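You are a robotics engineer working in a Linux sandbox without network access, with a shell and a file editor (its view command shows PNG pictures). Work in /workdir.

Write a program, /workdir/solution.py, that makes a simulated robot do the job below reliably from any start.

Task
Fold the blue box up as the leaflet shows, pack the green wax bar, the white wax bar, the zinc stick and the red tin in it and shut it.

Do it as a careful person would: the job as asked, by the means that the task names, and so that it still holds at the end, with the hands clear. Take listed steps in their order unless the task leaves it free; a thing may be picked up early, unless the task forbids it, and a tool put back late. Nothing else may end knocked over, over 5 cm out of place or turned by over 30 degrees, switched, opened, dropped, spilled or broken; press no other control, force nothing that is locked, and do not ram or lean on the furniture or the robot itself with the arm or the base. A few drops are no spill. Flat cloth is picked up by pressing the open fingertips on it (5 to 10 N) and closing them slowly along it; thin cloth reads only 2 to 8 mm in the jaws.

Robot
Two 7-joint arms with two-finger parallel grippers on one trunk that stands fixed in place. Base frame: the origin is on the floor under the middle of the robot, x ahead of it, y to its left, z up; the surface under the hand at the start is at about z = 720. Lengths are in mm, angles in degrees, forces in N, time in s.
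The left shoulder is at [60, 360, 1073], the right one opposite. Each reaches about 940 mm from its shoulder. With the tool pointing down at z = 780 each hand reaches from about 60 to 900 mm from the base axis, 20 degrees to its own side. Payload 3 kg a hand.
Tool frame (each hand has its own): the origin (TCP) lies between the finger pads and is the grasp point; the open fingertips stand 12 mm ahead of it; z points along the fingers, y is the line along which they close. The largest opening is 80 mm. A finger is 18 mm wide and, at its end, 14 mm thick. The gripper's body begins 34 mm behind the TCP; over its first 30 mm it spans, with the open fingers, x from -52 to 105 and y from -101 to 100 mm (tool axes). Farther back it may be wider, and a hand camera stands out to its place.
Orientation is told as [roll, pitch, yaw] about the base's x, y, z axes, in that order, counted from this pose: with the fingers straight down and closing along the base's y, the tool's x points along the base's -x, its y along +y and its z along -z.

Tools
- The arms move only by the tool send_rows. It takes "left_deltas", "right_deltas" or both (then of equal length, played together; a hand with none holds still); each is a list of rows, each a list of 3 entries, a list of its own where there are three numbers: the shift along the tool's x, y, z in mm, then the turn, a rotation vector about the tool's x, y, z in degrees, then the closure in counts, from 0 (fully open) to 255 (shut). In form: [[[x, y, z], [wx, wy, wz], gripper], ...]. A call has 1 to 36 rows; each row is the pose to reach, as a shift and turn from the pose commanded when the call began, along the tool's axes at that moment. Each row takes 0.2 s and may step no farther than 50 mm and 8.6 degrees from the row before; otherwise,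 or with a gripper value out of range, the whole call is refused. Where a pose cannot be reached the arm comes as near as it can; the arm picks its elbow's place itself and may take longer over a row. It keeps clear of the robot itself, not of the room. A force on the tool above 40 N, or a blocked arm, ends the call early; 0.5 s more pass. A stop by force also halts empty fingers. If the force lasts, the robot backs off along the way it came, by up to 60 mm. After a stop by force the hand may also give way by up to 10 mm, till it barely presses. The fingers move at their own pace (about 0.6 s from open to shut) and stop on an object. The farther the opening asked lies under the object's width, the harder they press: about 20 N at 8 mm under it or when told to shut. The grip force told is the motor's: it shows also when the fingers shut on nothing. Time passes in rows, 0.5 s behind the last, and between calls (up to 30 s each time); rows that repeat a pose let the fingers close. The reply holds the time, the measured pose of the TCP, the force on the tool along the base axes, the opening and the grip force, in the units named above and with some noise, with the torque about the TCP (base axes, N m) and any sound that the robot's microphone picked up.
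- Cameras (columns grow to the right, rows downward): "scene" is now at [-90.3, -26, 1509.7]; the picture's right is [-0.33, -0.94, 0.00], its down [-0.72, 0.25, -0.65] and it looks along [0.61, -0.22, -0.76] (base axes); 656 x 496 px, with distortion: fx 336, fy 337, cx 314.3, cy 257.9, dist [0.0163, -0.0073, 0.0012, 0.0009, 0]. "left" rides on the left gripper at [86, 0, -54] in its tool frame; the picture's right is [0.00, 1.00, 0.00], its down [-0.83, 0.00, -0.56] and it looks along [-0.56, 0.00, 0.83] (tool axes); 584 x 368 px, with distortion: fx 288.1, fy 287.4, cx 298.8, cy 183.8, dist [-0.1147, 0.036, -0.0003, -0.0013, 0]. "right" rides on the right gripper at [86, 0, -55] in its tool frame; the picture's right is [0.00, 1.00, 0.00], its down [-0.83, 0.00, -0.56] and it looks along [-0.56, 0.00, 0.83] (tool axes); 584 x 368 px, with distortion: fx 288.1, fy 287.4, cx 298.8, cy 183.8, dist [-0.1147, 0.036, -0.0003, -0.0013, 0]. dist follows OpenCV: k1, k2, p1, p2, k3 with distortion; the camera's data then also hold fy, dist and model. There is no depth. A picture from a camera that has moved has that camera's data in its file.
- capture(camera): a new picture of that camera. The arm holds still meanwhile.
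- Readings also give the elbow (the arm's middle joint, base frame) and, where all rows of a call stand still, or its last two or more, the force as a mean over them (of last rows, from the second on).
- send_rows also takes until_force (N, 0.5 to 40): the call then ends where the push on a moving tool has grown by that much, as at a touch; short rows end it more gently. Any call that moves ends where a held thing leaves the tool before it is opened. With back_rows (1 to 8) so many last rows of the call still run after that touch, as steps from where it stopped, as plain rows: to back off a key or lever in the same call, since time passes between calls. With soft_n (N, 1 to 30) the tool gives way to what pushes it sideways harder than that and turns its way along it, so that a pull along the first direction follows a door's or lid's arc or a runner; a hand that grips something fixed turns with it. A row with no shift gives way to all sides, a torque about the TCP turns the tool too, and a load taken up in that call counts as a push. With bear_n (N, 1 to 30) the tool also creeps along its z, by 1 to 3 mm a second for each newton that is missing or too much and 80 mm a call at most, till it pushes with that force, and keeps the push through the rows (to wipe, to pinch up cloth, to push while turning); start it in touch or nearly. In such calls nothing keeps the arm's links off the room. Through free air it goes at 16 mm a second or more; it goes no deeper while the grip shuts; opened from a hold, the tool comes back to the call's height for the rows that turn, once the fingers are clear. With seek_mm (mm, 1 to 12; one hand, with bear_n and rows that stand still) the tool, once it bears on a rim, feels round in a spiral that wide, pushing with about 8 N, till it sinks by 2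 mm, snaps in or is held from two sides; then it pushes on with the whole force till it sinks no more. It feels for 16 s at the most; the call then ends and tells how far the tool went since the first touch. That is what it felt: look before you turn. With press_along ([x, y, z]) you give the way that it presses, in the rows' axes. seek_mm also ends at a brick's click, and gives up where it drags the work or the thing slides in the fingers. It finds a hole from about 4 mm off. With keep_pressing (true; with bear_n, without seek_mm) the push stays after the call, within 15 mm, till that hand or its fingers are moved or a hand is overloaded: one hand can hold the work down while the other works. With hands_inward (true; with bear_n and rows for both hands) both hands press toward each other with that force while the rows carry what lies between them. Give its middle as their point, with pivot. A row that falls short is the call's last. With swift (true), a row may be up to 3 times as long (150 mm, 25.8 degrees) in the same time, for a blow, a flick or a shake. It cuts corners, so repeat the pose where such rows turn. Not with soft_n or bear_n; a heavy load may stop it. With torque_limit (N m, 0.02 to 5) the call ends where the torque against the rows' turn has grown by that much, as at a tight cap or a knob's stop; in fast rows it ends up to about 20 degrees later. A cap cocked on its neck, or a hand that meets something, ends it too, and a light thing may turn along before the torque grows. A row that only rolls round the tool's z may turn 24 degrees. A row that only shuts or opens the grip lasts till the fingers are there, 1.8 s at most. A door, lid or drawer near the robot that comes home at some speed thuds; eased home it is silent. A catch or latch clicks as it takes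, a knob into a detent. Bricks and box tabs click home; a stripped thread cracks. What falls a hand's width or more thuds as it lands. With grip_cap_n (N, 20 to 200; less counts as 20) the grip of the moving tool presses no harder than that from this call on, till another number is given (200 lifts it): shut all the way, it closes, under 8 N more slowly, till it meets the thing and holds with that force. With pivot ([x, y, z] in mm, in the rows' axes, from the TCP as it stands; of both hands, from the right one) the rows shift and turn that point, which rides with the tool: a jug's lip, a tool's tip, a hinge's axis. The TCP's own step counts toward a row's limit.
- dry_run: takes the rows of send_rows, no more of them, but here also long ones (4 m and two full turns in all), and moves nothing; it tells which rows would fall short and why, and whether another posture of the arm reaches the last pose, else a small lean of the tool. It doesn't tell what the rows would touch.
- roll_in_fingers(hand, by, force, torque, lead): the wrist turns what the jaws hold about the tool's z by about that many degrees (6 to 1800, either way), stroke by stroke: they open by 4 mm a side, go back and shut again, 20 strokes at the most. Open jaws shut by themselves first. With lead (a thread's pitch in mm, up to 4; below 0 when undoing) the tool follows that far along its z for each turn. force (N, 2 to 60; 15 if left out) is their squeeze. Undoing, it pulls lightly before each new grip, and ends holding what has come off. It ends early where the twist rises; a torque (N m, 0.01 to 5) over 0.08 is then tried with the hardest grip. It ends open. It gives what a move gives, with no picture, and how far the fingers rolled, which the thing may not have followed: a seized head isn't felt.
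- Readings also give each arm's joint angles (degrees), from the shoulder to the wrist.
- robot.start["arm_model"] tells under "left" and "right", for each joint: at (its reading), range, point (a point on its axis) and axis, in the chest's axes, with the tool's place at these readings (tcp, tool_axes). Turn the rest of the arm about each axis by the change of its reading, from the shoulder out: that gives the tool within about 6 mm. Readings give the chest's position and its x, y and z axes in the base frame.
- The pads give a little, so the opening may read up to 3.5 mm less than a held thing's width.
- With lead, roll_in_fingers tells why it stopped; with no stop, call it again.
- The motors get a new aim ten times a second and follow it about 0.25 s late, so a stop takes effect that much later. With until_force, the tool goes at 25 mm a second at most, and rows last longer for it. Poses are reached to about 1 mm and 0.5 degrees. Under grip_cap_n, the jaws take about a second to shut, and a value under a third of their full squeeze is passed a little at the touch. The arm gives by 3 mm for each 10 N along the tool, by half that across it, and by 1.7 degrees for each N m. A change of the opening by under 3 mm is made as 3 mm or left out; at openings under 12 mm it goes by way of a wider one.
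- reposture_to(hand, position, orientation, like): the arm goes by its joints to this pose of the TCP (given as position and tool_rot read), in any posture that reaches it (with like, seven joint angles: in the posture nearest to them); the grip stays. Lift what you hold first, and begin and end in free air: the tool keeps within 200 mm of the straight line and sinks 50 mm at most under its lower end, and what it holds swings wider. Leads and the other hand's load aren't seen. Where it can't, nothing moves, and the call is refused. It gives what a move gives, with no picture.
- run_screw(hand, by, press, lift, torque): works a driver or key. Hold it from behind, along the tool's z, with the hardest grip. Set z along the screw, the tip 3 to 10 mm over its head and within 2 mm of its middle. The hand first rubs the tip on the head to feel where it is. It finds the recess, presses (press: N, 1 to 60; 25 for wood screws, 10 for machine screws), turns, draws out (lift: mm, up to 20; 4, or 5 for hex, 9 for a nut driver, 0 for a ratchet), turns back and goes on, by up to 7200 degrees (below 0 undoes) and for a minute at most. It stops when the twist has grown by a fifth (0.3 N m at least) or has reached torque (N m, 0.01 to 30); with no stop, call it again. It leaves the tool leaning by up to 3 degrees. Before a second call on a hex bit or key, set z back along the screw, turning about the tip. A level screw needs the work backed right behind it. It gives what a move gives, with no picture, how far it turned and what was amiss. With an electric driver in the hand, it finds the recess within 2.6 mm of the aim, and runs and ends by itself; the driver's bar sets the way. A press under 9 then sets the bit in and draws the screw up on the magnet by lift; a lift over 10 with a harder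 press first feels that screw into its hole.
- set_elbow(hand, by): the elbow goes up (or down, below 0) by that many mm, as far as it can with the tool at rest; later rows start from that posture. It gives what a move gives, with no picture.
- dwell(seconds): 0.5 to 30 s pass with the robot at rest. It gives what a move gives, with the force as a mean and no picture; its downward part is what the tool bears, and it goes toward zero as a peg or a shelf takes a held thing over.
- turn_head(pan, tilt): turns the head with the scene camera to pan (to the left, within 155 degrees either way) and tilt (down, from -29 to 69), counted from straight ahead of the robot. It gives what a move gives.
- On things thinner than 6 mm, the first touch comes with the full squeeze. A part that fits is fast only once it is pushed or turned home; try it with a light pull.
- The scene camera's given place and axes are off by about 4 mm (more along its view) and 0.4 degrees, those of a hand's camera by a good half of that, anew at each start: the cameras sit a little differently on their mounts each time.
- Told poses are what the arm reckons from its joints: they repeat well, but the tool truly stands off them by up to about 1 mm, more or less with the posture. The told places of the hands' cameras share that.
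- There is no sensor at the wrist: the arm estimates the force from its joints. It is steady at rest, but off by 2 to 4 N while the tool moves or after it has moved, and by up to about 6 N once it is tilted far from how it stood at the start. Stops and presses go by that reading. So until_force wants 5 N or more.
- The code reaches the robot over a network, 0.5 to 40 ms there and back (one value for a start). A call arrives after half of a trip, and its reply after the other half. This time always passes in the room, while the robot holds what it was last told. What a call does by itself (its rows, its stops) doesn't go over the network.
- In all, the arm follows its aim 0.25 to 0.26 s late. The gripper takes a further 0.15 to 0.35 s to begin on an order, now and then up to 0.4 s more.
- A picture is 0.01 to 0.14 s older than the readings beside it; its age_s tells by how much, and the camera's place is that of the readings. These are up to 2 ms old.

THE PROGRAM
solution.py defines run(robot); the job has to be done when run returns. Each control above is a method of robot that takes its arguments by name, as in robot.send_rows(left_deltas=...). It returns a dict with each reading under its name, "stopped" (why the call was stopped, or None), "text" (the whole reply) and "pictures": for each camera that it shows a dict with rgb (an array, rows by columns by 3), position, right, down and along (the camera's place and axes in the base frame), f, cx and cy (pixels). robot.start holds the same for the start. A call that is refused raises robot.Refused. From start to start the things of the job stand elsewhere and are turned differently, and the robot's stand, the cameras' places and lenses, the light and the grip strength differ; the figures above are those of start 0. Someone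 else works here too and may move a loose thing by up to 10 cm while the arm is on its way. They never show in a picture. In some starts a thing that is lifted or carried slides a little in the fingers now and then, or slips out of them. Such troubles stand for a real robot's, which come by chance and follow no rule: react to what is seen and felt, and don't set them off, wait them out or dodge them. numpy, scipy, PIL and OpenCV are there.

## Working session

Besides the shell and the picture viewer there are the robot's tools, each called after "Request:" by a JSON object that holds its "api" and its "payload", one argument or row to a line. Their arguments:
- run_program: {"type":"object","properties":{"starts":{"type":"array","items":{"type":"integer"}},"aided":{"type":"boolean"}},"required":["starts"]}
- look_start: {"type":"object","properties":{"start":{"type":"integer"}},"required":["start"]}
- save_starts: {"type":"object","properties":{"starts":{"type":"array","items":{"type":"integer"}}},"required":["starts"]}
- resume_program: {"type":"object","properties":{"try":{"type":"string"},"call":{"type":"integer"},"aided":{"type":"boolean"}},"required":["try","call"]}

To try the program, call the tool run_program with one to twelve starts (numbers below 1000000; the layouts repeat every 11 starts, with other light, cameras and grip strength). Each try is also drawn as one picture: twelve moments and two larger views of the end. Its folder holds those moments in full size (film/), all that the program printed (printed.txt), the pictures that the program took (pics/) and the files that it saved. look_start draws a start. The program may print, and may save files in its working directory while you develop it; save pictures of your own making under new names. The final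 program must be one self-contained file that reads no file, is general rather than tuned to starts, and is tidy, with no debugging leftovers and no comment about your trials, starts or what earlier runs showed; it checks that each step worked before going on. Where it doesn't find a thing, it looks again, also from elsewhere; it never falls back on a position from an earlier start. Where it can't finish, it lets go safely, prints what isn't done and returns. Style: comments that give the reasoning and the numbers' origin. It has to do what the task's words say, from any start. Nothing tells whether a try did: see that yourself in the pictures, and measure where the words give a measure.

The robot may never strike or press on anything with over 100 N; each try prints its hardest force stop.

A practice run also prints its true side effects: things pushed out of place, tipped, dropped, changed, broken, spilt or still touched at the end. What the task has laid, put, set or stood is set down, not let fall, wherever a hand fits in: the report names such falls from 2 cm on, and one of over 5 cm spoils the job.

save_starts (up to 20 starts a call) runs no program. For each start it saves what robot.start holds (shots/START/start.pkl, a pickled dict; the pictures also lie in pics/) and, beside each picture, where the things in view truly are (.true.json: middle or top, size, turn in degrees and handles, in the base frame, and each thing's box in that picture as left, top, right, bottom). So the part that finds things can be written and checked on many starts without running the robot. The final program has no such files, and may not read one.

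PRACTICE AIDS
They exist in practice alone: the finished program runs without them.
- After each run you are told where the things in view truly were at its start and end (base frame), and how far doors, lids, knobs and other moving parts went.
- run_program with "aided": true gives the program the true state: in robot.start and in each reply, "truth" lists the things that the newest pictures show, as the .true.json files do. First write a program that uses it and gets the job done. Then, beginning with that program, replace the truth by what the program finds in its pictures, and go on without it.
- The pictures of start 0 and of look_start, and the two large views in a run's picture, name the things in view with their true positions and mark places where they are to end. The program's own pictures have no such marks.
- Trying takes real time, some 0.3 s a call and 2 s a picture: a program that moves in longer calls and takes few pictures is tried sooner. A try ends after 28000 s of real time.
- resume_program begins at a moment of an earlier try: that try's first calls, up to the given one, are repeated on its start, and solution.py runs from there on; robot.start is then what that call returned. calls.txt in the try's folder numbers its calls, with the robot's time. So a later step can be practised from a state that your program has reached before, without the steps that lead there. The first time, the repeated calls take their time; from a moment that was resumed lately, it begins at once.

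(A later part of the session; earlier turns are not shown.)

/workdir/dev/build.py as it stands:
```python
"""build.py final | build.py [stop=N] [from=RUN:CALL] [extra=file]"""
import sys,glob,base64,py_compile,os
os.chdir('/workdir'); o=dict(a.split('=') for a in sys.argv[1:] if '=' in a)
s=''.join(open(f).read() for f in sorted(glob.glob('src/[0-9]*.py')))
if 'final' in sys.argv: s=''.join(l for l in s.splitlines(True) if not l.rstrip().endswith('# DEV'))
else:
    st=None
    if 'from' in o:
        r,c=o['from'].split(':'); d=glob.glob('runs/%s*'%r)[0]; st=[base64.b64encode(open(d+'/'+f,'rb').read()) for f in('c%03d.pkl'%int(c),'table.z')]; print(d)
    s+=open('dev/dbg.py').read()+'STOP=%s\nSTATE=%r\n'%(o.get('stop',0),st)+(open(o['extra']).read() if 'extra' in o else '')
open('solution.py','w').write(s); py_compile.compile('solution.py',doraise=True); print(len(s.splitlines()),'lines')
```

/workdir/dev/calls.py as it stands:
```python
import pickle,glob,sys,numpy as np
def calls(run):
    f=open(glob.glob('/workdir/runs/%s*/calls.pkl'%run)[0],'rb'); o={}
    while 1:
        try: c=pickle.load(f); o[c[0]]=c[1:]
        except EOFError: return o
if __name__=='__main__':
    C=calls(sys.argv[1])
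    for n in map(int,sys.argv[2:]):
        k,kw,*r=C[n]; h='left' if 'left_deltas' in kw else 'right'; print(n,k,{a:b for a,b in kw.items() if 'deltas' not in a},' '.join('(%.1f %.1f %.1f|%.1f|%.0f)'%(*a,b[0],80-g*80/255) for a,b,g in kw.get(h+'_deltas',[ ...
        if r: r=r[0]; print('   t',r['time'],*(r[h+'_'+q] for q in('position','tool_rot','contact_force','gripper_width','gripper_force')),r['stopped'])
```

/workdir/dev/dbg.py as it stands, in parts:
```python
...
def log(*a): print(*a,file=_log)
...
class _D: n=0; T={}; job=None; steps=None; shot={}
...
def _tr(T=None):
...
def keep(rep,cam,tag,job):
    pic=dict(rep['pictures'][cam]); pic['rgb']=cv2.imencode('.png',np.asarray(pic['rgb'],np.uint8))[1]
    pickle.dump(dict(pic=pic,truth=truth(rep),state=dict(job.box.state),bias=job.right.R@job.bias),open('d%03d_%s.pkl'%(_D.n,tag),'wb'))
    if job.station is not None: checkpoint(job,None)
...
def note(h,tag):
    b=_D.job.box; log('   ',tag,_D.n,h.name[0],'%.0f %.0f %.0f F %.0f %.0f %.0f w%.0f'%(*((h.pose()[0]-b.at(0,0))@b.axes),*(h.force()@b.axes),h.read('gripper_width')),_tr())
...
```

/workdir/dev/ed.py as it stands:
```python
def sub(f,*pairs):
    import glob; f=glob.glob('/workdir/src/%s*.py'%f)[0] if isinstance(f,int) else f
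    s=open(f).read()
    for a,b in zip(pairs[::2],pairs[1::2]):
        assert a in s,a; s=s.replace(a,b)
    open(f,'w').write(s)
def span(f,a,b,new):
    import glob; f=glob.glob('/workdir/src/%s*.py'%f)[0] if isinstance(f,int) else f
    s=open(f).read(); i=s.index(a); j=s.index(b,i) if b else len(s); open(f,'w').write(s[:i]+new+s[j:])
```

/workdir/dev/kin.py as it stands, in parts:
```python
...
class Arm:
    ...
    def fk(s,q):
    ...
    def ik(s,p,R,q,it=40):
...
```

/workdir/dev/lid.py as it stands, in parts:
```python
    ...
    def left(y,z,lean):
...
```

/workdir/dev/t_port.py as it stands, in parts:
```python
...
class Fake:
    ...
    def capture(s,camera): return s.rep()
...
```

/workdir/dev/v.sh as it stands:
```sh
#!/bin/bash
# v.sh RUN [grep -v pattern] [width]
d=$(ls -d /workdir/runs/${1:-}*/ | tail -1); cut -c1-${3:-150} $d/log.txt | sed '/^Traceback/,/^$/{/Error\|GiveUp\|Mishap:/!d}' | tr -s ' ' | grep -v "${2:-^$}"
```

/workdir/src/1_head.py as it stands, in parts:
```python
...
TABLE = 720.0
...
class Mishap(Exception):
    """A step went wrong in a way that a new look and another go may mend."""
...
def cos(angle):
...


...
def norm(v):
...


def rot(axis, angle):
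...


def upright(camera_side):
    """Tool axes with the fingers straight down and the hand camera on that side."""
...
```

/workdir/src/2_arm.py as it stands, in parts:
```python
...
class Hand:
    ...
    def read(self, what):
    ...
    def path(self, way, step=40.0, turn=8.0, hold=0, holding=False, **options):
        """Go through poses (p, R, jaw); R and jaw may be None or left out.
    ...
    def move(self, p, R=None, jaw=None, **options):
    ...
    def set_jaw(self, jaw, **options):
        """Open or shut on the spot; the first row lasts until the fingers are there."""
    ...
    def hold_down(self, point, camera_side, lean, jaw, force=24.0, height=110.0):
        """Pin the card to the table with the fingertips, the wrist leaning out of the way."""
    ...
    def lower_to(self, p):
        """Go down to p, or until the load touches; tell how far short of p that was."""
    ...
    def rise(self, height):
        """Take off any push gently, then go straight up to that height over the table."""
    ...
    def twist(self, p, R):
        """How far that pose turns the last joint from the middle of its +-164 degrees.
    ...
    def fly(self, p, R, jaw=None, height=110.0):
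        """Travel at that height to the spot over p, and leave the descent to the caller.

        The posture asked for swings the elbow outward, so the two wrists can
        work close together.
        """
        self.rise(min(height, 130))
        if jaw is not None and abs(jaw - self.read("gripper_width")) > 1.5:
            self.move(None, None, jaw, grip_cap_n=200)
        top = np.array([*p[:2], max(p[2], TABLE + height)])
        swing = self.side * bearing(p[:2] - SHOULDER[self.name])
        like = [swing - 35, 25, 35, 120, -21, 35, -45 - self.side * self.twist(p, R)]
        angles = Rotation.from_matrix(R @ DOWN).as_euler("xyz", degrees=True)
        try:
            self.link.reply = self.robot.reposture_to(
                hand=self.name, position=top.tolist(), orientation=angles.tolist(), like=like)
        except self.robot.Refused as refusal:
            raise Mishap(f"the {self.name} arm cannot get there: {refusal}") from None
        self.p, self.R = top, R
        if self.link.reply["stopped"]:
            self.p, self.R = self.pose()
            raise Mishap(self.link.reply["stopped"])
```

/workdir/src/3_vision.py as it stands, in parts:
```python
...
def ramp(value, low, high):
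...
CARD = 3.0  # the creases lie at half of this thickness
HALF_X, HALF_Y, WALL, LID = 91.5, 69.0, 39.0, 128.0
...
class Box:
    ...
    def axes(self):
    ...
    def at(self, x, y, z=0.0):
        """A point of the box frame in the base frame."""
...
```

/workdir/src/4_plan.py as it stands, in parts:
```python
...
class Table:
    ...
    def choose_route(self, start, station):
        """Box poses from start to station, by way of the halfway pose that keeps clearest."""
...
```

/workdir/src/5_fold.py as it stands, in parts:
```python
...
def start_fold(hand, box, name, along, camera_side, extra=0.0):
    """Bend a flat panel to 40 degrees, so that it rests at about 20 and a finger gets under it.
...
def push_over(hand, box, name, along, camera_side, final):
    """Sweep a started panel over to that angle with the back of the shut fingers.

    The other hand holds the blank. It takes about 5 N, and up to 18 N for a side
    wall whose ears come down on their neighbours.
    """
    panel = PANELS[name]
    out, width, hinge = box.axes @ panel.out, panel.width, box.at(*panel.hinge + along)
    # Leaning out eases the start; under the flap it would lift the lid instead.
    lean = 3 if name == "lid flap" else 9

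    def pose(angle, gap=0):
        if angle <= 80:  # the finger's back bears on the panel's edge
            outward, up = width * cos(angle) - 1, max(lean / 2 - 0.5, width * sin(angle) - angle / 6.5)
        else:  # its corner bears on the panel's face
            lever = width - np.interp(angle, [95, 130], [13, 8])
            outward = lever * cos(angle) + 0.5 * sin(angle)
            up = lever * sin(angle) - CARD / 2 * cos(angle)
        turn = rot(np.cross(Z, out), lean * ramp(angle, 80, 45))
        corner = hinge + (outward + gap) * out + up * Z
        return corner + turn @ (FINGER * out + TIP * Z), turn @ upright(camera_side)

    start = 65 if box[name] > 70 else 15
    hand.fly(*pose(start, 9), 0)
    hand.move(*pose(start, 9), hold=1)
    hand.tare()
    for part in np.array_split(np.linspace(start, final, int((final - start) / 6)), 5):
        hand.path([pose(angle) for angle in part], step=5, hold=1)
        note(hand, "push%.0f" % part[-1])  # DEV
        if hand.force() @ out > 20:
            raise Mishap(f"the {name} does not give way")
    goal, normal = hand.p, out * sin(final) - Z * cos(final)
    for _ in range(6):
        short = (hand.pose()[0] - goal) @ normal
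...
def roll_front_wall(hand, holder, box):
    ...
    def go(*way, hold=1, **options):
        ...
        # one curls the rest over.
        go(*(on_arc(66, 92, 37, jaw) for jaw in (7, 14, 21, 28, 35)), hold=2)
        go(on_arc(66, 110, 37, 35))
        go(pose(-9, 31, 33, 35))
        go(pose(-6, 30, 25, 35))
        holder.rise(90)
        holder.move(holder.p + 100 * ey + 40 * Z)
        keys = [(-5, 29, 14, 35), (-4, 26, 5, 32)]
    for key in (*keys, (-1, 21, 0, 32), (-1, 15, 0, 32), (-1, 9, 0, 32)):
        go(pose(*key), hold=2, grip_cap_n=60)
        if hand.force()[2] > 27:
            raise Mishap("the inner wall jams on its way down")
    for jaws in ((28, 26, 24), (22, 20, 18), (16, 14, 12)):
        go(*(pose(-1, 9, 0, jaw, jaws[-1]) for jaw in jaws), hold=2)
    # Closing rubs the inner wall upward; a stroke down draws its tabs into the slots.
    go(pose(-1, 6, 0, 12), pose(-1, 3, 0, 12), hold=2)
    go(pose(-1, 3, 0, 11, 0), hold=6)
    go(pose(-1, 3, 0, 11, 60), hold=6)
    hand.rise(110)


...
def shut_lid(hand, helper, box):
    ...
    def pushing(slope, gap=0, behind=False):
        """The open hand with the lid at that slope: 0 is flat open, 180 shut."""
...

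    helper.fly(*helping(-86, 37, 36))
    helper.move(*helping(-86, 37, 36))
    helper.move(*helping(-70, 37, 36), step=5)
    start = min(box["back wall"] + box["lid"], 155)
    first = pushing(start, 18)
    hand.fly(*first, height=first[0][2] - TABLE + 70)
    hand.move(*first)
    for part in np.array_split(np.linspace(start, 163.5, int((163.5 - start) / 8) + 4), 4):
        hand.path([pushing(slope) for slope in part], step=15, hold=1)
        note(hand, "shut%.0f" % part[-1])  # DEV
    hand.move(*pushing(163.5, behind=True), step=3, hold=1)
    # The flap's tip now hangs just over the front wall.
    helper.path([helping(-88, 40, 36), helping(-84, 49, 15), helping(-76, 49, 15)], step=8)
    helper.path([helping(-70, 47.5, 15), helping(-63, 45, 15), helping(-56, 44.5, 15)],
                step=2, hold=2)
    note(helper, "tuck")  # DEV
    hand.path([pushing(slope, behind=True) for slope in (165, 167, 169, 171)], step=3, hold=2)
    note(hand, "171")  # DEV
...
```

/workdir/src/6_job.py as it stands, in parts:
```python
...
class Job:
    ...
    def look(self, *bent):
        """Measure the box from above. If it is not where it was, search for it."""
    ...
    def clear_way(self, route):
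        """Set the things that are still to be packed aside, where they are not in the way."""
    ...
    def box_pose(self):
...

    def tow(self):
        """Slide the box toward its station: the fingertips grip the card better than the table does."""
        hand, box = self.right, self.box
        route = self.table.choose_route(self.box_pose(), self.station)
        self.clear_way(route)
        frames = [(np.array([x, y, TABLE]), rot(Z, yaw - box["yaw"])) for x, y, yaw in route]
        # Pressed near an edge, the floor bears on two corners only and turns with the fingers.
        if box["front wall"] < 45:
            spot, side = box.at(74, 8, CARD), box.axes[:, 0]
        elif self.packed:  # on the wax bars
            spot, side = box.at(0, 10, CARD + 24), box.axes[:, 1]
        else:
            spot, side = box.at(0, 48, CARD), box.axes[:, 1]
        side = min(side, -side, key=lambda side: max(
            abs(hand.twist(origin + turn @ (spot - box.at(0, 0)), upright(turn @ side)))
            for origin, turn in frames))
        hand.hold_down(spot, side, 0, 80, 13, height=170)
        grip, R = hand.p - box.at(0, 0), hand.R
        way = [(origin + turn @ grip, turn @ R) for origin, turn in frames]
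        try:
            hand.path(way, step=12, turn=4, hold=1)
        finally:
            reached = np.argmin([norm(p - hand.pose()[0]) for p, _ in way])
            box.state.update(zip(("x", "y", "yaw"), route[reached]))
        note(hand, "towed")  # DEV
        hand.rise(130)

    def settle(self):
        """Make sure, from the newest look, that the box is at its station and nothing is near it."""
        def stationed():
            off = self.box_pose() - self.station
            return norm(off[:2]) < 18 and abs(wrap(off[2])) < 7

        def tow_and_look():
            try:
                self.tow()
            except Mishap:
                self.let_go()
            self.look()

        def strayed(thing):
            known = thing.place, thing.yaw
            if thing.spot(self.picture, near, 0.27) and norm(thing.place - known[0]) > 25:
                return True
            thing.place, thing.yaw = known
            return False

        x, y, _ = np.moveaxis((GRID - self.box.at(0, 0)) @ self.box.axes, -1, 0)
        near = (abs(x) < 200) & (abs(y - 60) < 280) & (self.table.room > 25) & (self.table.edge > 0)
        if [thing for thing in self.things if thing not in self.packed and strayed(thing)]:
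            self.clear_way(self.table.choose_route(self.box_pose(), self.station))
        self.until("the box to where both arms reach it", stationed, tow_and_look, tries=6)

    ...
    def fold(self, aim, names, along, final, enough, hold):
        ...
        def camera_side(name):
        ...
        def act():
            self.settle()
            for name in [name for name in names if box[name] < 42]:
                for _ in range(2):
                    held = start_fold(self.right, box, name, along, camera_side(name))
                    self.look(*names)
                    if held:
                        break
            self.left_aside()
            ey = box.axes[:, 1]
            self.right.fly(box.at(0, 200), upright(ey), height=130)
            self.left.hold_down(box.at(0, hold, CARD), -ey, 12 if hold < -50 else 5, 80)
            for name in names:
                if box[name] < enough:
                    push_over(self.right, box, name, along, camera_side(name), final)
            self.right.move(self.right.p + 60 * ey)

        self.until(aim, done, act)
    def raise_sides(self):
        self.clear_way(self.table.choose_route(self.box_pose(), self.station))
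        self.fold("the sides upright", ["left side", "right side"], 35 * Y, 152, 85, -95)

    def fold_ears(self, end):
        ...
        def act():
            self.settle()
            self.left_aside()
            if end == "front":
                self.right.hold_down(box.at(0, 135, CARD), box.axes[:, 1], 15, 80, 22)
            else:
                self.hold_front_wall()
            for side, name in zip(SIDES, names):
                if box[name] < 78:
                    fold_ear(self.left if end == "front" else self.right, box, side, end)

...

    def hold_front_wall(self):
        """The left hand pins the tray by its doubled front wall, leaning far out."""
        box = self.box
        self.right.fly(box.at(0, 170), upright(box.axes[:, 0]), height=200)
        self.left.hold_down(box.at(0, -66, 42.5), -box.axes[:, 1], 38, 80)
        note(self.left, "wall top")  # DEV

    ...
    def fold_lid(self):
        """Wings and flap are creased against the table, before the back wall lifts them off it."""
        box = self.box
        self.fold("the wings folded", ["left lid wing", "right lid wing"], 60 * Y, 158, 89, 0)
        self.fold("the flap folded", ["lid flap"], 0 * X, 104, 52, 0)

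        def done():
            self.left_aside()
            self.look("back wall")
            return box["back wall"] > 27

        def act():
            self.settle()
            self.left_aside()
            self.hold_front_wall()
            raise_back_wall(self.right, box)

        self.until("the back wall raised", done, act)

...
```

View /tmp/a.png

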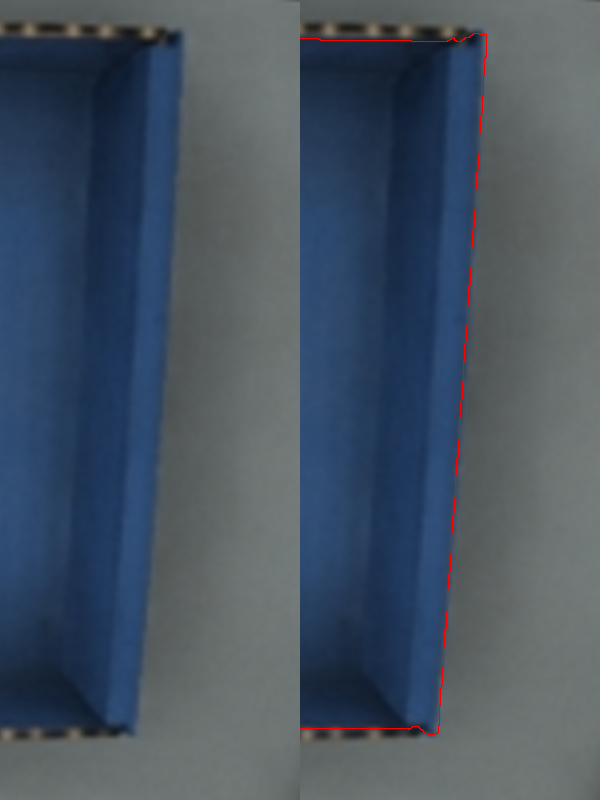

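```bash
cd /workdir && cat dev/kin.py | head -30; python3 - <<'EOF'
import sys; sys.path.insert(0,'/workdir/dev')
from calls import calls
import numpy as np
C=calls('077')
for n in list(range(178,193))+[198,199,200,205,605,606,607,608,613]:
    k,kw,r=C[n]
    if 'right_elbow' in r: h=kw.get('hand') or ('left' if 'left_deltas' in kw else 'right'); print(n,k[:4],h,np.round(kw.get('like',[])),np.round(r[h+'_joint angles']),np.round(r[h+'_elbow']))
EOF
```

```text
import numpy as np, pickle
from scipy.spatial.transform import Rotation as Rot
_m=pickle.load(open('/workdir/shots/0/start.pkl','rb'))['arm_model']
CH=np.array([0,0,1073.])
def _rod(a,t):
    K=np.array([[0,-a[2],a[1]],[a[2],0,-a[0]],[-a[1],a[0],0]]); return np.eye(3)+np.sin(t)*K+(1-np.cos(t))*K@K
class Arm:
    def __init__(s,h,m=None):
        m=(m or _m)[h]; s.at=np.array(m['at']); s.lo,s.hi=np.array(m['range']).T
        s.pt=np.array(m['point'])+CH; s.ax=np.array(m['axis']); s.ax/=np.linalg.norm(s.ax,axis=1)[:,None]
        s.tcp=np.array(m['tcp'])+CH; s.Rt=np.array(m['tool_axes']).T
    def fk(s,q):
        R=np.eye(3); t=np.zeros(3); P=[];A=[]
        for i in range(7):
            P.append(R@s.pt[i]+t); A.append(R@s.ax[i])
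            r=_rod(s.ax[i],np.radians(q[i]-s.at[i])); t=t+R@(s.pt[i]-r@s.pt[i]); R=R@r
        return R@s.tcp+t,R@s.Rt,np.array(P),np.array(A)
    def ik(s,p,R,q,it=40):
        q=np.array(q,float)
        for _ in range(it):
            p0,R0,P,A=s.fk(q)
            e=np.r_[(p-p0)/300,Rot.from_matrix(R@R0.T).as_rotvec()]
            if np.linalg.norm(e)<1e-3: break
            J=np.vstack([np.cross(A,p0-P).T/300,A.T])
            for k in range(3):
                dq=np.degrees(J.T@np.linalg.solve(J@J.T+2e-3*np.eye(6),e))
                bad=((q<=s.lo)&(dq<0))|((q>=s.hi)&(dq>0))
                if not bad.any(): break
                J[:,bad]=0
            q=np.clip(q+dq*min(1,15/max(np.abs(dq).max(),1e-9)),s.lo,s.hi)
179 repo right [ -38.   25.   35.  120.  -21.   35. -111.] [ -26.   23.   23.  126.  -16.   34. -100.] [ 249. -417. 1333.]
180 repo left [ 10.  25.  35. 120. -21.  35. -26.] [ 22.  38.  23. 110. -18.  26. -17.] [ 284.  235. 1275.]
181 send left [] [ 26.  48.  18. 106. -22.  19. -15.] [ 308.  211. 1224.]
182 send left [] [ 26.  50.  18. 105. -22.  18. -15.] [ 311.  209. 1218.]
183 send left [] [ 26.  50.  18. 105. -22.  18. -15.] [ 311.  209. 1217.]
184 send left [] [ 26.  50.  18. 105. -22.  18. -15.] [ 311.  210. 1218.]
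185 send right [] [ -26.   23.   23.  126.  -16.   34. -100.] [ 249. -417. 1333.]
186 repo right [-19.  25.  35. 120. -21.  35. -93.] [ 11.  44.   6.  89.  -5.  57. -90.] [ 331. -299. 1245.]
187 send right [] [ 11.  54.   5.  86.  -6.  50. -89.] [ 356. -293. 1193.]
188 send right [] [ 11.  50.   6.  91.  -6.  48. -89.] [ 347. -297. 1215.]
189 send right [] [ 10.  43.   6. 104.  -7.  35. -88.] [ 330. -306. 1248.]
190 send right [] [ 10.  41.   6. 109.  -8.  30. -88.] [ 324. -307. 1258.]
191 send right [] [  9.  40.   6. 112.  -8.  28. -88.] [ 320. -309. 1264.]
192 send right [] [  9.  39.   5. 114.  -8.  27. -88.] [ 319. -310. 1265.]
198 send right [] [  8.  35.   8. 106.  -7.  40. -88.] [ 305. -314. 1284.]
199 repo right [-22.  25.  35. 120. -21.  35. -95.] [-67.  14.  65. 161. -65.  10. -48.] [ 172. -433. 1371.]
200 send right [] [ -47.   37.   41.  148. -107.   19.  -16.] [ 262. -498. 1290.]
205 send right [] [-43.  40.  46. 139. -70.  30. -46.] [ 280. -484. 1280.]
605 send left [] [ 47.  61.   2.  75.   1.  39. -29.] [ 274.  127. 1153.]
606 send right [] [-32.  22.  27. 130. -18.  32. -94.] [ 237. -424. 1340.]
607 repo right [ -32.   25.   35.  120.  -21.   35. -101.] [ -4.  43.   9.  91.  -9.  56. -95.] [ 335. -367. 1250.]
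608 send right [] [ -3.  53.   8.  88. -11.  49. -94.] [ 362. -367. 1197.]
613 send right [] [ -9.  42.  10. 112. -15.  28. -92.] [ 330. -388. 1255.]
```

```bash
cd /workdir && tail -n +31 dev/kin.py; python3 - <<'EOF'
import sys; sys.path.insert(0,'/workdir/dev')
from kin import *
exec(open('src/1_head.py').read())
A=Arm('right'); print(A.lo,A.hi)
for R in (290,310,340,375,420):
    o=[]
    for lean in (0,5,9,15,20):
        d=rot(Z,14)@X; p=np.array([60,-360,745.])+R*d
        Rm=rot(np.cross(Z,-d),lean)@upright(rot(Z,194)@Y)
        r=A.ik(p,Rm,[-21,25,35,140,-21,15,-95],80); q=r[0] if isinstance(r,tuple) else r
        p0,R0,_,_=A.fk(q); o.append('%d:e%.0f q4 %.0f q5 %.0f q6 %.0f'%(lean,norm(p0-p),q[3],q[4],q[5]))
    print(R,' | '.join(o))
EOF
python3 dev/t_plan.py 2>&1 | cut -c1-200 | head -30
```

```text
        return q,np.linalg.norm(e[:3])*300,np.degrees(np.linalg.norm(e[3:]))
[-164.  -99. -164.    6. -164.  -33. -209.] [164.  99. 164. 174. 164. 179. 119.]
290 0:e0 q4 169 q5 -30 q6 -9 | 5:e0 q4 171 q5 -19 q6 -19 | 9:e0 q4 173 q5 -13 q6 -27 | 15:e6 q4 174 q5 -0 q6 -33 | 20:e19 q4 174 q5 -0 q6 -33
310 0:e0 q4 165 q5 -32 q6 -6 | 5:e0 q4 168 q5 -23 q6 -16 | 9:e0 q4 170 q5 -15 q6 -23 | 15:e2 q4 171 q5 -0 q6 -33 | 20:e14 q4 171 q5 -0 q6 -33
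340 0:e0 q4 160 q5 -33 q6 -2 | 5:e0 q4 163 q5 -27 q6 -12 | 9:e0 q4 165 q5 -19 q6 -19 | 15:e0 q4 167 q5 -12 q6 -30 | 20:e8 q4 167 q5 -0 q6 -33
375 0:e0 q4 155 q5 -32 q6 3 | 5:e0 q4 157 q5 -31 q6 -7 | 9:e0 q4 159 q5 -24 q6 -14 | 15:e0 q4 162 q5 -16 q6 -25 | 20:e1 q4 163 q5 -0 q6 -33
420 0:e0 q4 147 q5 -29 q6 8 | 5:e0 q4 150 q5 -31 q6 -1 | 9:e0 q4 151 q5 -30 q6 -8 | 15:e0 q4 154 q5 -21 q6 -19 | 20:e0 q4 156 q5 -15 q6 -28
start0/  | 0.89 11 -9 | 0.56 3 -1 | 0.57 2 10 | 0.35 24 -84 [ 540. -210.  191.] 2.9s
start1/  | 0.95 12 -6 | 0.60 11 -1 | 0.69 11 -10 | 0.33 25 2 [ 500. -270.  179.] 2.7s
start10  | 0.93 12 2 | 0.56 12 0 | 0.48 18 -7 | 0.30 14 55 [ 555. -210.  191.] 2.7s
start2/  | 0.64 8 -3 | 0.60 13 -6 | 0.53 7 2 | 0.34 8 86 [ 540. -200.  191.] 2.7s
start4/  | 0.92 6 1 | 0.58 13 3 | 0.63 7 -5 | 0.47 3 29 [ 535. -210.  182.] 2.6s
start5/  | 0.95 9 0 | 0.54 13 7 | 0.67 11 -4 | 0.50 12 -45 [ 540. -230.  194.] 2.7s
start9/  | 0.62 5 1 | 0.58 8 0 | 0.83 4 0 | 0.48 8 70 [ 465. -130.  176.] 2.8s
d005_zinc.pkl  | 0.00 | 0.00 | 0.65 [-0.6  1.2] 0.3 | 0.00
d006_red.pkl  | 0.00 | 0.12 | 0.01 | 0.39 [-0.6  1.1] 29.3
d007_green.pkl  | 0.63 [-2.5 -0.5] 0.6 | 0.60 [-2.4 -1.7] 0.7 | 0.00 | 0.00
d008_white.pkl  | 0.00 | 0.59 [-2.3 -1.4] -0.0 | 0.00 | 0.00
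```

```bash
cd /workdir
python3 - <<'EOF'
exec(open('dev/ed.py').read())
span(6, "    def tow(self):", "    def settle(self):", '''    def tow(self):
        """Slide the box toward its station, by a side wall or, while it is flat, by its slots."""
        hand, box = self.right, self.box
        route = self.table.choose_route(self.box_pose(), self.station)
        self.clear_way(route)
        flat, middle, ey = box["right side"] < 70, box.at(0, 0), box.axes[:, 1]
        spot = box.at(0, -62, CARD) if flat else box.at(HALF_X, 0, 44)  # above what is packed
        swings = route[:, 2] - box["yaw"]
        swings += flat * np.clip(swings, -3, 3)  # the fingers' play in the slots
        frames = [(np.array([x, y, TABLE]), rot(Z, swing)) for (x, y, _), swing in zip(route, swings)]
        side = min(ey, -ey, key=lambda side: max(
            abs(hand.twist(origin + turn @ (spot - middle), upright(turn @ side)))
            for origin, turn in frames))
        if flat:
            hand.hold_down(spot, side, -23, 76, 13, height=170)
        else:
            hand.fly(spot, upright(side), 30, height=170)
            hand.move(spot + 25 * Z)
            hand.lower_to(spot)
            hand.move(None, None, 0, hold=5, grip_cap_n=20)
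        way = [(origin + turn @ (hand.p - middle), turn @ hand.R) for origin, turn in frames]
        try:
            hand.path(way, step=12, turn=4, hold=1)
        finally:
            reached = np.argmin([norm(p - hand.pose()[0]) for p, _ in way])
            box.state.update(zip(("x", "y", "yaw"), route[reached]))
        note(hand, "towed")  # DEV
        hand.set_jaw(max(hand.jaw, 30))
        hand.rise(130)

''')
sub(6, '''    def hold_front_wall(self):
        """The left hand pins the tray by its doubled front wall, leaning far out."""
        box = self.box
        self.right.fly(box.at(0, 170), upright(box.axes[:, 0]), height=200)
        self.left.hold_down(box.at(0, -66, 42.5), -box.axes[:, 1], 38, 80)
''', '''    def hold_front_wall(self, lean=36):
        """The left hand pins the tray by its doubled front wall, leaning out of the other's way.

        The fingertips hold on the wall's outer edge, but would slide off its inner one.
        """
        box, ey = self.box, self.box.axes[:, 1]
        self.right.fly(box.at(0, 170), upright(box.axes[:, 0]), height=200)
        top = box.at(0, -HALF_Y - WALL * cos(box["front wall"]), WALL + CARD)
        self.left.hold_down(top + 1.5 * ey, -ey, lean, 80)
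''',
"""                self.hold_front_wall()
                pressed = True""", """                self.hold_front_wall(lean=0)
                pressed = True""",
"-ey, 12 if hold < -50 else 5, 80)", "-ey, 15 if hold < -50 else 5, 80, 27)",
"35 * Y, 152, 85, -95)", "45 * Y, 152, 85, -100)",
"60 * Y, 158, 89, 0)", "55 * Y, 158, 89, 0)")
sub(5, """    lean = 3 if name == "lid flap" else 9

    def pose(angle, gap=0):
""", """    leans = [3, 3, 3, 0] if name == "lid flap" else [9, 13, 13, 0]

    def pose(angle, gap=0):
        lean = np.interp(angle, [15, 35, 60, 84], leans)
""", "lean * ramp(angle, 80, 45))", "lean)",
"""    for jaws in ((28, 26, 24), (22, 20, 18), (16, 14, 12)):
        go(*(pose(-1, 9, 0, jaw, jaws[-1]) for jaw in jaws), hold=2)
    # Closing rubs the inner wall upward; a stroke down draws its tabs into the slots.
    go(pose(-1, 6, 0, 12), pose(-1, 3, 0, 12), hold=2)
    go(pose(-1, 3, 0, 11, 0), hold=6)
    go(pose(-1, 3, 0, 11, 60), hold=6)
""", """    for jaws in ((28, 26, 24), (22, 20, 18), (15, 12, 10)):
        go(*(pose(-1, 10, 0, jaw, jaws[-1]) for jaw in jaws), hold=3)
    # The tabs now stand over the slots, and a stroke down draws them in.
    go(*(pose(-1, up, 0, 10) for up in (8, 6, 4, 2.5)), hold=4)
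    go(pose(-1, 3, 0, 10, 60), hold=6)
""", "(-1, 15, 0, 32), (-1, 9, 0, 32))", "(-1, 15, 0, 32), (-1, 10, 0, 32))",
"""int((163.5 - start) / 8) + 4), 4):
        hand.path([pushing(slope) for slope in part], step=15, hold=1)
""", """int((163.5 - start) / 8) + 4), 10):
        hand.path([pushing(slope) for slope in part], step=15, hold=1, until_force=15)
""")
EOF
cat > dev/x_shut.py <<'EOF'
_shut=shut_lid
def shut_lid(hand,helper,box):
    try: _shut(hand,helper,box)
    finally:
        note(hand,'end')
        for cam in('left','right','scene'): keep(hand.robot.capture(camera=cam),cam,'x'+cam,_D.job); log(_tr(_D.T))
EOF
python3 dev/build.py extra=dev/x_shut.py
```

```text
1618 lines
```

Request:
{"api": "run_program", "payload": {
  "starts": [2],
  "aided": true
}}

```text
start 2: the program ran to its end; ended at 488 s after 250 calls; force stops 2, the hardest at 63 N; side effects: none; picture: runs/079_start2/film.png
truly, at the start (base frame, mm): blue box middle [616.0, -222.0, 721.0], turned -62.0 degrees; green wax bar middle [422.0, -23.0, 732.0], turned 138.0 degrees; blue box inside top [617.0, -222.0, 723.0], turned -62.0 degrees; white wax bar middle [563.0, -27.0, 732.0], turned 36.0 degrees; zinc stick middle [600.0, -482.0, 733.0], turned -62.0 degrees; red tin middle [665.0, -444.0, 731.0], turned 94.0 degrees; blue box right front ear middle [588.0, -363.0, 721.0], turned to 0.0 degrees (shut 90.0, open 0.0); blue box inner wall middle [497.0, -285.0, 721.0], turned to 0.0 degrees (shut 90.0, open 0.0); blue box wall top middle [517.0, -275.0, 721.0], turned to -0.0 degrees (shut 90.0, open 0.0); blue box front wall middle [537.0, -264.0, 721.0], turned to -0.0 degrees (shut 90.0, open 0.0); blue box left side middle [564.0, -124.0,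 721.0], turned to 0.0 degrees (shut 90.0, open 0.0); blue box right side middle [668.0, -321.0, 721.0], turned to 0.0 degrees (shut 90.0, open 0.0); blue box left back ear middle [641.0, -83.0, 721.0], turned to 0.0 degrees (shut 90.0, open 0.0); blue box left front ear middle [484.0, -167.0, 721.0], turned to 0.0 degrees (shut 90.0, open 0.0); blue box left lid wing middle [722.0, -51.0, 721.0], turned to 0.0 degrees (shut 90.0, open 0.0); blue box back wall middle [694.0, -181.0, 721.0], turned to -0.0 degrees (shut 90.0, open 0.0)
truly, at the end (base frame, mm): blue box middle [537.0, -207.0, 722.0], turned -163.0 degrees; green wax bar middle [411.0, -7.0, 732.0], turned 170.0 degrees; blue box inside top [537.0, -208.0, 723.0], turned -163.0 degrees; white wax bar middle [583.0, 28.0, 732.0], turned 39.0 degrees; zinc stick middle [519.0, 119.0, 733.0], turned -4.0 degrees; red tin middle [689.0, 19.0, 731.0], turned 133.0 degrees; blue box left back ear middle [656.0, -261.0, 741.0], turned to -16.0 degrees (shut 90.0, open 0.0); blue box left side middle [625.0, -180.0, 741.0], turned to 88.9 degrees (shut 90.0, open 0.0); blue box back wall middle [563.0, -292.0, 721.0], turned to -0.0 degrees (shut 90.0, open 0.0); blue box left front ear middle [605.0, -93.0, 741.0], turned to -15.6 degrees (shut 90.0, open 0.0); blue box lid middle [588.0, -371.0, 722.0], turned to 0.0 degrees (shut 90.0, open 0.0); blue box right back ear middle [460.0, -323.0, 731.0], turned to 0.0 degrees (shut 90.0, open 0.0); blue box right side middle [433.0, -239.0, 731.0], turned to 30.2 degrees (shut 90.0, open 0.0); blue box left lid wing middle [686.0, -344.0, 722.0], turned to 0.0 degrees (shut 90.0, open 0.0); blue box front wall middle [511.0, -122.0, 722.0], turned to 0.0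 degrees (shut 90.0, open 0.0); blue box wall top middle [504.0, -100.0, 722.0], turned to 0.3 degrees (shut 90.0, open 0.0)
truly, parts that move: blue box right front ear turns from 90 (shut) to 0 (open) degrees: 0 at the start, 0 to 0.1 on the way, 0.1 at the end; blue box inner wall turns from 90 (shut) to 0 (open) degrees: 0 at the start, 0 to 0 on the way, -0 at the end; blue box wall top turns from 90 (shut) to 0 (open) degrees: -0 at the start, -0 to 0.3 on the way, 0.3 at the end; blue box front wall turns from 90 (shut) to 0 (open) degrees: -0 at the start, -0.1 to 0.3 on the way, 0 at the end; blue box left side turns from 90 (shut) to 0 (open) degrees: 0 at the start, 0 to 149.9 on the way, 88.9 at the end; blue box right side turns from 90 (shut) to 0 (open) degrees: 0 at the start, 0 to 55.3 on the way, 30.2 at the end; blue box left back ear turns from 90 (shut) to 0 (open) degrees: 0 at the start, -35.1 to 0 on the way, -16 at the end; blue box left front ear turns from 90 (shut) to 0 (open) degrees: 0 at the start, -34.5 to 0.1 on the way, -15.6 at the end
Getting the sides upright: the right arm cannot get there: it found no way there; nothing moved
Getting the sides upright: the right arm cannot get there: it found no way there; nothing moved
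Getting the sides upright: stopped in row 1 (right hand): the force on the tool passed its limit at 63 N (the readings are from after the stop); the commanded pose is now the measured one
Getting the sides upright: stopped in row 1 (right hand): the force on the tool passed its limit at 48 N (the readings are from after the stop); the commanded pose is now the measured one
Stopped: could not get the sides upright. Not done: raise the sides; fold the front ears in; roll the front wall over; fold the back ears in; fold the wings, the flap and the back wall; pack the four things; shut the lid.
```

```bash
cd /workdir && dev/v.sh 079 '^grip\|^set\|push\(1[0-9][0-9]\|[289][0-9]\) \|^green\|^white\|^zinc\|^red\|a[01].[0-9][0-9] | $\|force changed\|out of the way\|packed' 130
```

```text
##### find the box and the things call 0 t0
station [ 540. -210. 191.] bias [ 0.8 -0.3 -2.8] head error [-10.3 5.1 0. ]
##### raise the sides call 8 t19
look 76 a0.92 BEr-4 | [616 -222 -62]
== the sides upright t144
== the box to where both arms reach it t144
 ! 82 right out of reach, approached as far as the arm can: row 16 (row 16: joint 6 at its end (1 is at the shoulder); short by 
 ! 85 right out of reach, approached as far as the arm can: row 4 (row 4: the arm can't take that pose from this posture; short 
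look 90 a0.92 | [538 -291 -76]
== the box to where both arms reach it t171
 towed 97 r -2 -59 17 F 4 4 12 w76 [543 -204 -162]
 bite 110 r -92 45 13 F 1 1 26 w74 
 lifted 1 114 r -83 45 27 F -1 1 26 w68 Sl42
look 121 a0.90 Sl26 | [535 -207 -162] Sl20
 bite 128 r 92 45 13 F 4 -2 26 w72 [538 -206 -162]
 lifted 1 132 r 83 45 26 F 3 -3 23 w67 Sr39
look 139 a0.90 Sl19 Sr16 | Sr18
 push41 149 r -137 45 30 F -6 1 -2 w0 Sl36
 push74 150 r -119 45 42 F -8 3 4 w0 [536 -206 -163] Sl69
 over -0.3 157 r -77 45 28 F -8 1 14 w0 Sl150 FEl-34 BEl-35
MISHAP the right arm cannot get there: it found no way there; nothing moved | fly < push_over
look 171 a0.96 Sl89 FEl-17 FEr46 BEl-19 BEr-7 | Sl89 FEl-16 BEl-16
== the sides upright t331
 bite 178 r 94 45 13 F 6 -0 26 w68 [538 -206 -163]
 lifted 0 182 r 84 45 25 F 4 -0 23 w63 Sr50
look 189 a0.97 | Sr27
 bite 196 r 93 45 14 F 7 -1 30 w68 
 lifted 0 200 r 84 45 25 F 6 1 25 w63 Sr55
look 207 a0.92 Sr22 | Sr30
MISHAP the right arm cannot get there: it found no way there; nothing moved | fly < push_over
look 225 a0.96 BEr19 | 
== the sides upright t440
 ! 232 row 1 (right): the force passed its limit at 63 N
MISHAP stopped in row 1 (right hand): the force on the tool passed its limit | start_fold
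== the sides upright t463
 ! 245 row 1 (right): the force passed its limit at 48 N
MISHAP stopped in row 1 (right hand): the force on the tool passed its limit | start_fold
 raise GiveUp(f"could not get {aim}")
<run_path>.GiveUp: could not get the sides upright
```

```bash
cd /workdir && python3 dev/calls.py 079 229 230 231 232 233 243 244 245 | cut -c1-250; python3 - <<'EOF'
import sys; sys.path.insert(0,'/workdir/dev')
from calls import calls
import numpy as np
C=calls('079')
for n in (145,147,157,158,159,160,161,213,214,215):
    if n not in C: print(n,'refused'); continue
    k,kw,r=C[n]
    if 'right_elbow' in r: print(n,k[:4],*(np.round(r[h+'_'+q]) for h in('right','left') for q in('position','joint angles')))
EOF
```

```text
229 send_rows {} (-0.0 0.1 2.5|0.0|75) (-0.0 0.3 5.0|0.0|75) (0.0 -2.0 5.1|0.0|75) (-0.0 -4.2 5.2|0.0|75) (-0.0 -6.5 5.3|0.0|75) (-0.0 -8.7 5.5|0.0|75) (-0.0 -8.8 5.8|-0.5|75) (-0.0 -8.8 6.2|-0.9|75) (-0.0 -8.9 6.6|-1.4|75) (-0.0 -8.9 8.4|-1.9|75) (-
   t 453.2 [466.3, -275.1, 733.5] [-1.6, 0.1, 107.1] [-6.0, -1.2, 11.1] 74.6 0.1 None
230 send_rows {} (-0.1 0.5 2.5|0.0|75) (-0.2 1.1 5.0|0.0|75) (-0.3 1.6 7.5|0.0|75) (-0.3 1.6 7.5|0.0|75) (-0.3 1.6 7.5|0.0|75)
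   t 454.7 [466.5, -275.0, 733.4] [-1.6, 0.1, 107.2] [-8.1, -3.1, 31.0] 74.4 0.0 None
231 send_rows {} (0.1 2.3 -0.9|0.0|75) (0.1 2.3 -0.9|0.0|75) (0.1 2.3 -0.9|0.0|75)
   t 455.9 [466.5, -275.0, 733.4] [-1.6, 0.1, 107.2] [-1.2, -1.7, 27.5] 74.6 0.0 None
232 send_rows {'grip_cap_n': 20} (0.0 -0.5 0.0|0.0|63) (0.0 -0.5 0.0|0.0|63)
   t 456.7 [466.6, -275.3, 733.9] [-1.6, -0.3, 107.1] [-3.3, -0.7, 0.8] 73.0 0.0 stopped in row 1 (right hand): the force on the tool passed its limit at 63 N (the readings are from after the stop); the commanded pose is now the measured one
233 send_rows {} (-0.0 -0.1 -2.0|0.0|73)
   t 457.4 [466.7, -275.5, 735.1] [-1.5, -0.3, 107.1] [-2.6, -0.7, -2.0] 73.0 0.0 None
243 send_rows {} (0.1 1.2 -1.0|0.0|75) (0.1 2.3 -1.9|0.0|75) (0.1 2.3 -1.9|0.0|75) (0.1 2.3 -1.9|0.0|75)
   t 478.8 [465.0, -276.2, 733.6] [-1.7, 0.0, 107.3] [-1.1, -0.9, 24.8] 74.6 0.1 None
244 send_rows {} (0.3 0.0 1.3|0.0|75) (0.3 0.0 1.3|0.0|75) (0.3 0.0 1.3|0.0|75)
   t 479.9 [465.0, -276.2, 733.6] [-1.7, 0.1, 107.3] [-1.2, 1.7, 26.8] 74.6 0.1 None
245 send_rows {'grip_cap_n': 20} (0.0 -0.5 0.0|0.0|63) (0.0 -0.5 0.0|0.0|63)
   t 480.8 [464.8, -276.4, 734.0] [-1.9, 0.0, 107.2] [-1.8, -0.1, -0.8] 73.0 0.1 stopped in row 1 (right hand): the force on the tool passed its limit at 48 N (the readings are from after the stop); the commanded pose is now the measured one
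145 send [ 597. -396.  850.] [-34.  22.  29. 129. -20.  33. -98.] [ 508. -116.  737.] [ 24.  50.  20. 108. -28.  14. -11.]
147 repo [ 696. -202.  831.] [  4.  41.  12.  94. -10.  55. -87.] [ 508. -116.  737.] [ 24.  50.  20. 108. -28.  14. -11.]
157 dwel [ 624. -225.  748.] [  2.  39.  10. 118. -15.  25. -84.] [ 508. -117.  737.] [ 24.  50.  20. 108. -28.  14. -11.]
158 send [ 666. -212.  759.] [  3.  44.  11. 104. -13.  38. -86.] [ 508. -117.  737.] [ 24.  50.  20. 108. -28.  14. -11.]
159 send [ 666. -212.  820.] [  1.  36.  13. 106. -12.  43. -86.] [ 508. -117.  737.] [ 24.  50.  20. 108. -28.  14. -11.]
160 send [ 665. -211.  830.] [  1.  35.  13. 107. -11.  44. -86.] [ 508. -117.  737.] [ 24.  50.  20. 108. -28.  14. -11.]
161 refused
213 send [ 598. -396.  850.] [-33.  22.  28. 129. -19.  33. -98.] [ 511. -116.  737.] [ 24.  50.  20. 108. -26.  13. -12.]
214 send [ 598. -396.  850.] [-33.  22.  28. 129. -19.  32. -98.] [ 511. -116.  737.] [ 24.  50.  20. 108. -26.  13. -12.]
215 refused
```

```bash
cd /workdir
python3 - <<'EOF'
exec(open('dev/ed.py').read())
sub(2, '''        except self.robot.Refused as refusal:
            raise Mishap(f"the {self.name} arm cannot get there: {refusal}") from None
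        self.p, self.R = top, R
''', '''        except self.robot.Refused:  # close to the shoulder, rows reach where this does not
            self.move(top, R)
        self.p, self.R = top, R
''')
sub(5, '''    hand.fly(*pose(start, 9), 0)
    hand.move(*pose(start, 9), hold=1)
''', '''    p, R = pose(start, 9)
    hand.move(np.array([*p[:2], TABLE + 100]), R)
    hand.move(p, hold=1)
''')
sub(6, "hand.hold_down(spot, side, -23, 76, 13, height=170)", "hand.hold_down(spot, side, 15 * side @ ey, 76, 13, height=170)",
'''            for name in [name for name in names if box[name] < 42]:
                for _ in range(2):
                    held = start_fold(self.right, box, name, along, camera_side(name))
                    self.look(*names)
''', '''            for name in [name for name in names if box[name] < 42 and name not in started]:
                for _ in range(2):
                    held = start_fold(self.right, box, name, along, camera_side(name))
                    started.add(name)
                    self.look(*names)
''', "self.right.fly(box.at(0, 200), upright(ey), height=130)\n            self.left.hold_down(box.at(0, hold", "self.right.fly(box.at(0, 200), upright(camera_side(names[0])), 0, height=130)\n            self.left.hold_down(box.at(0, hold",
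'''camera_side(name), final)
''', '''camera_side(name), final)
                    started.discard(name)
''', "        box = self.box\n\n        def camera_side", "        box, started = self.box, set()  # from above, a started panel looks much like a flat one\n\n        def camera_side")
EOF
python3 dev/build.py extra=dev/x_shut.py
```

```text
1621 lines
```

Request:
{"api": "run_program", "payload": {
  "starts": [2],
  "aided": true
}}

```text
start 2: the program ran to its end; ended at 1398 s after 749 calls; force stops 1, the hardest at 56 N; side effects: none; picture: runs/080_start2/film.png
truly, at the start (base frame, mm): blue box middle [616.0, -222.0, 721.0], turned -62.0 degrees; green wax bar middle [422.0, -23.0, 732.0], turned 138.0 degrees; blue box inside top [617.0, -222.0, 723.0], turned -62.0 degrees; white wax bar middle [563.0, -27.0, 732.0], turned 36.0 degrees; zinc stick middle [600.0, -482.0, 733.0], turned -62.0 degrees; red tin middle [665.0, -444.0, 731.0], turned 94.0 degrees; blue box right front ear middle [588.0, -363.0, 721.0], turned to 0.0 degrees (shut 90.0, open 0.0); blue box inner wall middle [497.0, -285.0, 721.0], turned to 0.0 degrees (shut 90.0, open 0.0); blue box wall top middle [517.0, -275.0, 721.0], turned to -0.0 degrees (shut 90.0, open 0.0); blue box front wall middle [537.0, -264.0, 721.0], turned to -0.0 degrees (shut 90.0, open 0.0); blue box left side middle [564.0, -124.0, 721.0], turned to 0.0 degrees (shut 90.0, open 0.0); blue box right side middle [668.0, -321.0, 721.0], turned to 0.0 degrees (shut 90.0, open 0.0); blue box left back ear middle [641.0, -83.0, 721.0], turned to 0.0 degrees (shut 90.0, open 0.0); blue box left front ear middle [484.0, -167.0, 721.0], turned to 0.0 degrees (shut 90.0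, open 0.0); blue box left lid wing middle [722.0, -51.0, 721.0], turned to 0.0 degrees (shut 90.0, open 0.0); blue box back wall middle [694.0, -181.0, 721.0], turned to -0.0 degrees (shut 90.0, open 0.0)
truly, at the end (base frame, mm): blue box middle [542.0, -205.0, 721.0], turned -166.0 degrees; blue box inside top [543.0, -207.0, 723.0], turned -166.0 degrees; blue box lid middle [544.0, -213.0, 764.0], turned to 90.0 degrees (shut 90.0, open 0.0); blue box left lid wing middle [626.0, -189.0, 750.0], turned to 95.4 degrees (shut 90.0, open 0.0); blue box back wall middle [559.0, -274.0, 741.0], turned to 86.4 degrees (shut 90.0, open 0.0); blue box left side middle [631.0, -183.0, 741.0], turned to 88.9 degrees (shut 90.0, open 0.0); blue box wall top middle [526.0, -141.0, 761.0], turned to 86.8 degrees (shut 90.0, open 0.0); blue box lid flap middle [528.0, -149.0, 753.0], turned to 88.2 degrees (shut 90.0, open 0.0); blue box right lid wing middle [459.0, -230.0, 750.0], turned to 89.8 degrees (shut 90.0, open 0.0); blue box inner wall middle [527.0, -145.0, 742.0], turned to 92.1 degrees (shut 90.0, open 0.0); blue box front wall middle [526.0, -138.0, 741.0], turned to 89.2 degrees (shut 90.0, open 0.0); blue box right side middle [453.0, -228.0, 741.0], turned to 88.9 degrees (shut 90.0, open 0.0)
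truly, parts that move: blue box right front ear turns from 90 (shut) to 0 (open) degrees: 0 at the start, -27.8 to 150.9 on the way, 90.1 at the end; blue box inner wall turns from 90 (shut) to 0 (open) degrees: 0 at the start, -0.1 to 107.7 on the way, 92.1 at the end; blue box wall top turns from 90 (shut) to 0 (open) degrees: -0 at the start, -0 to 98.3 on the way, 86.8 at the end; blue box front wall turns from 90 (shut) to 0 (open) degrees: -0 at the start, -0.1 to 91.6 on the way, 89.2 at the end; blue box left side turns from 90 (shut) to 0 (open) degrees: 0 at the start, 0 to 149.2 on the way, 88.9 at the end; blue box right side turns from 90 (shut) to 0 (open) degrees: 0 at the start, 0 to 148.1 on the way, 88.9 at the end; blue box left back ear turns from 90 (shut) to 0 (open) degrees: 0 at the start, -32.4 to 156.2 on the way, 89.2 at the end; blue box left front ear turns from 90 (shut) to 0 (open) degrees: 0 at the start, -31.8 to 149.5 on the way, 90.5 at the end
Getting the front wall rolled over and locked: stopped in row 2 (left hand): the force on the tool passed its limit at 56 N (the readings are from after the stop); the commanded pose is now the measured one
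Getting the white wax bar packed: the jaws did not get the white wax bar
Getting the lid shut: stopped in row 5 (right hand): the force on the tool changed by as much as was asked; the commanded pose now lies on the row's line, as far along as the tool got
Getting the lid shut: stopped in row 2 (right hand): the force on the tool changed by as much as was asked; the commanded pose now lies on the row's line, as far along as the tool got
The box is folded, packed and shut.
```

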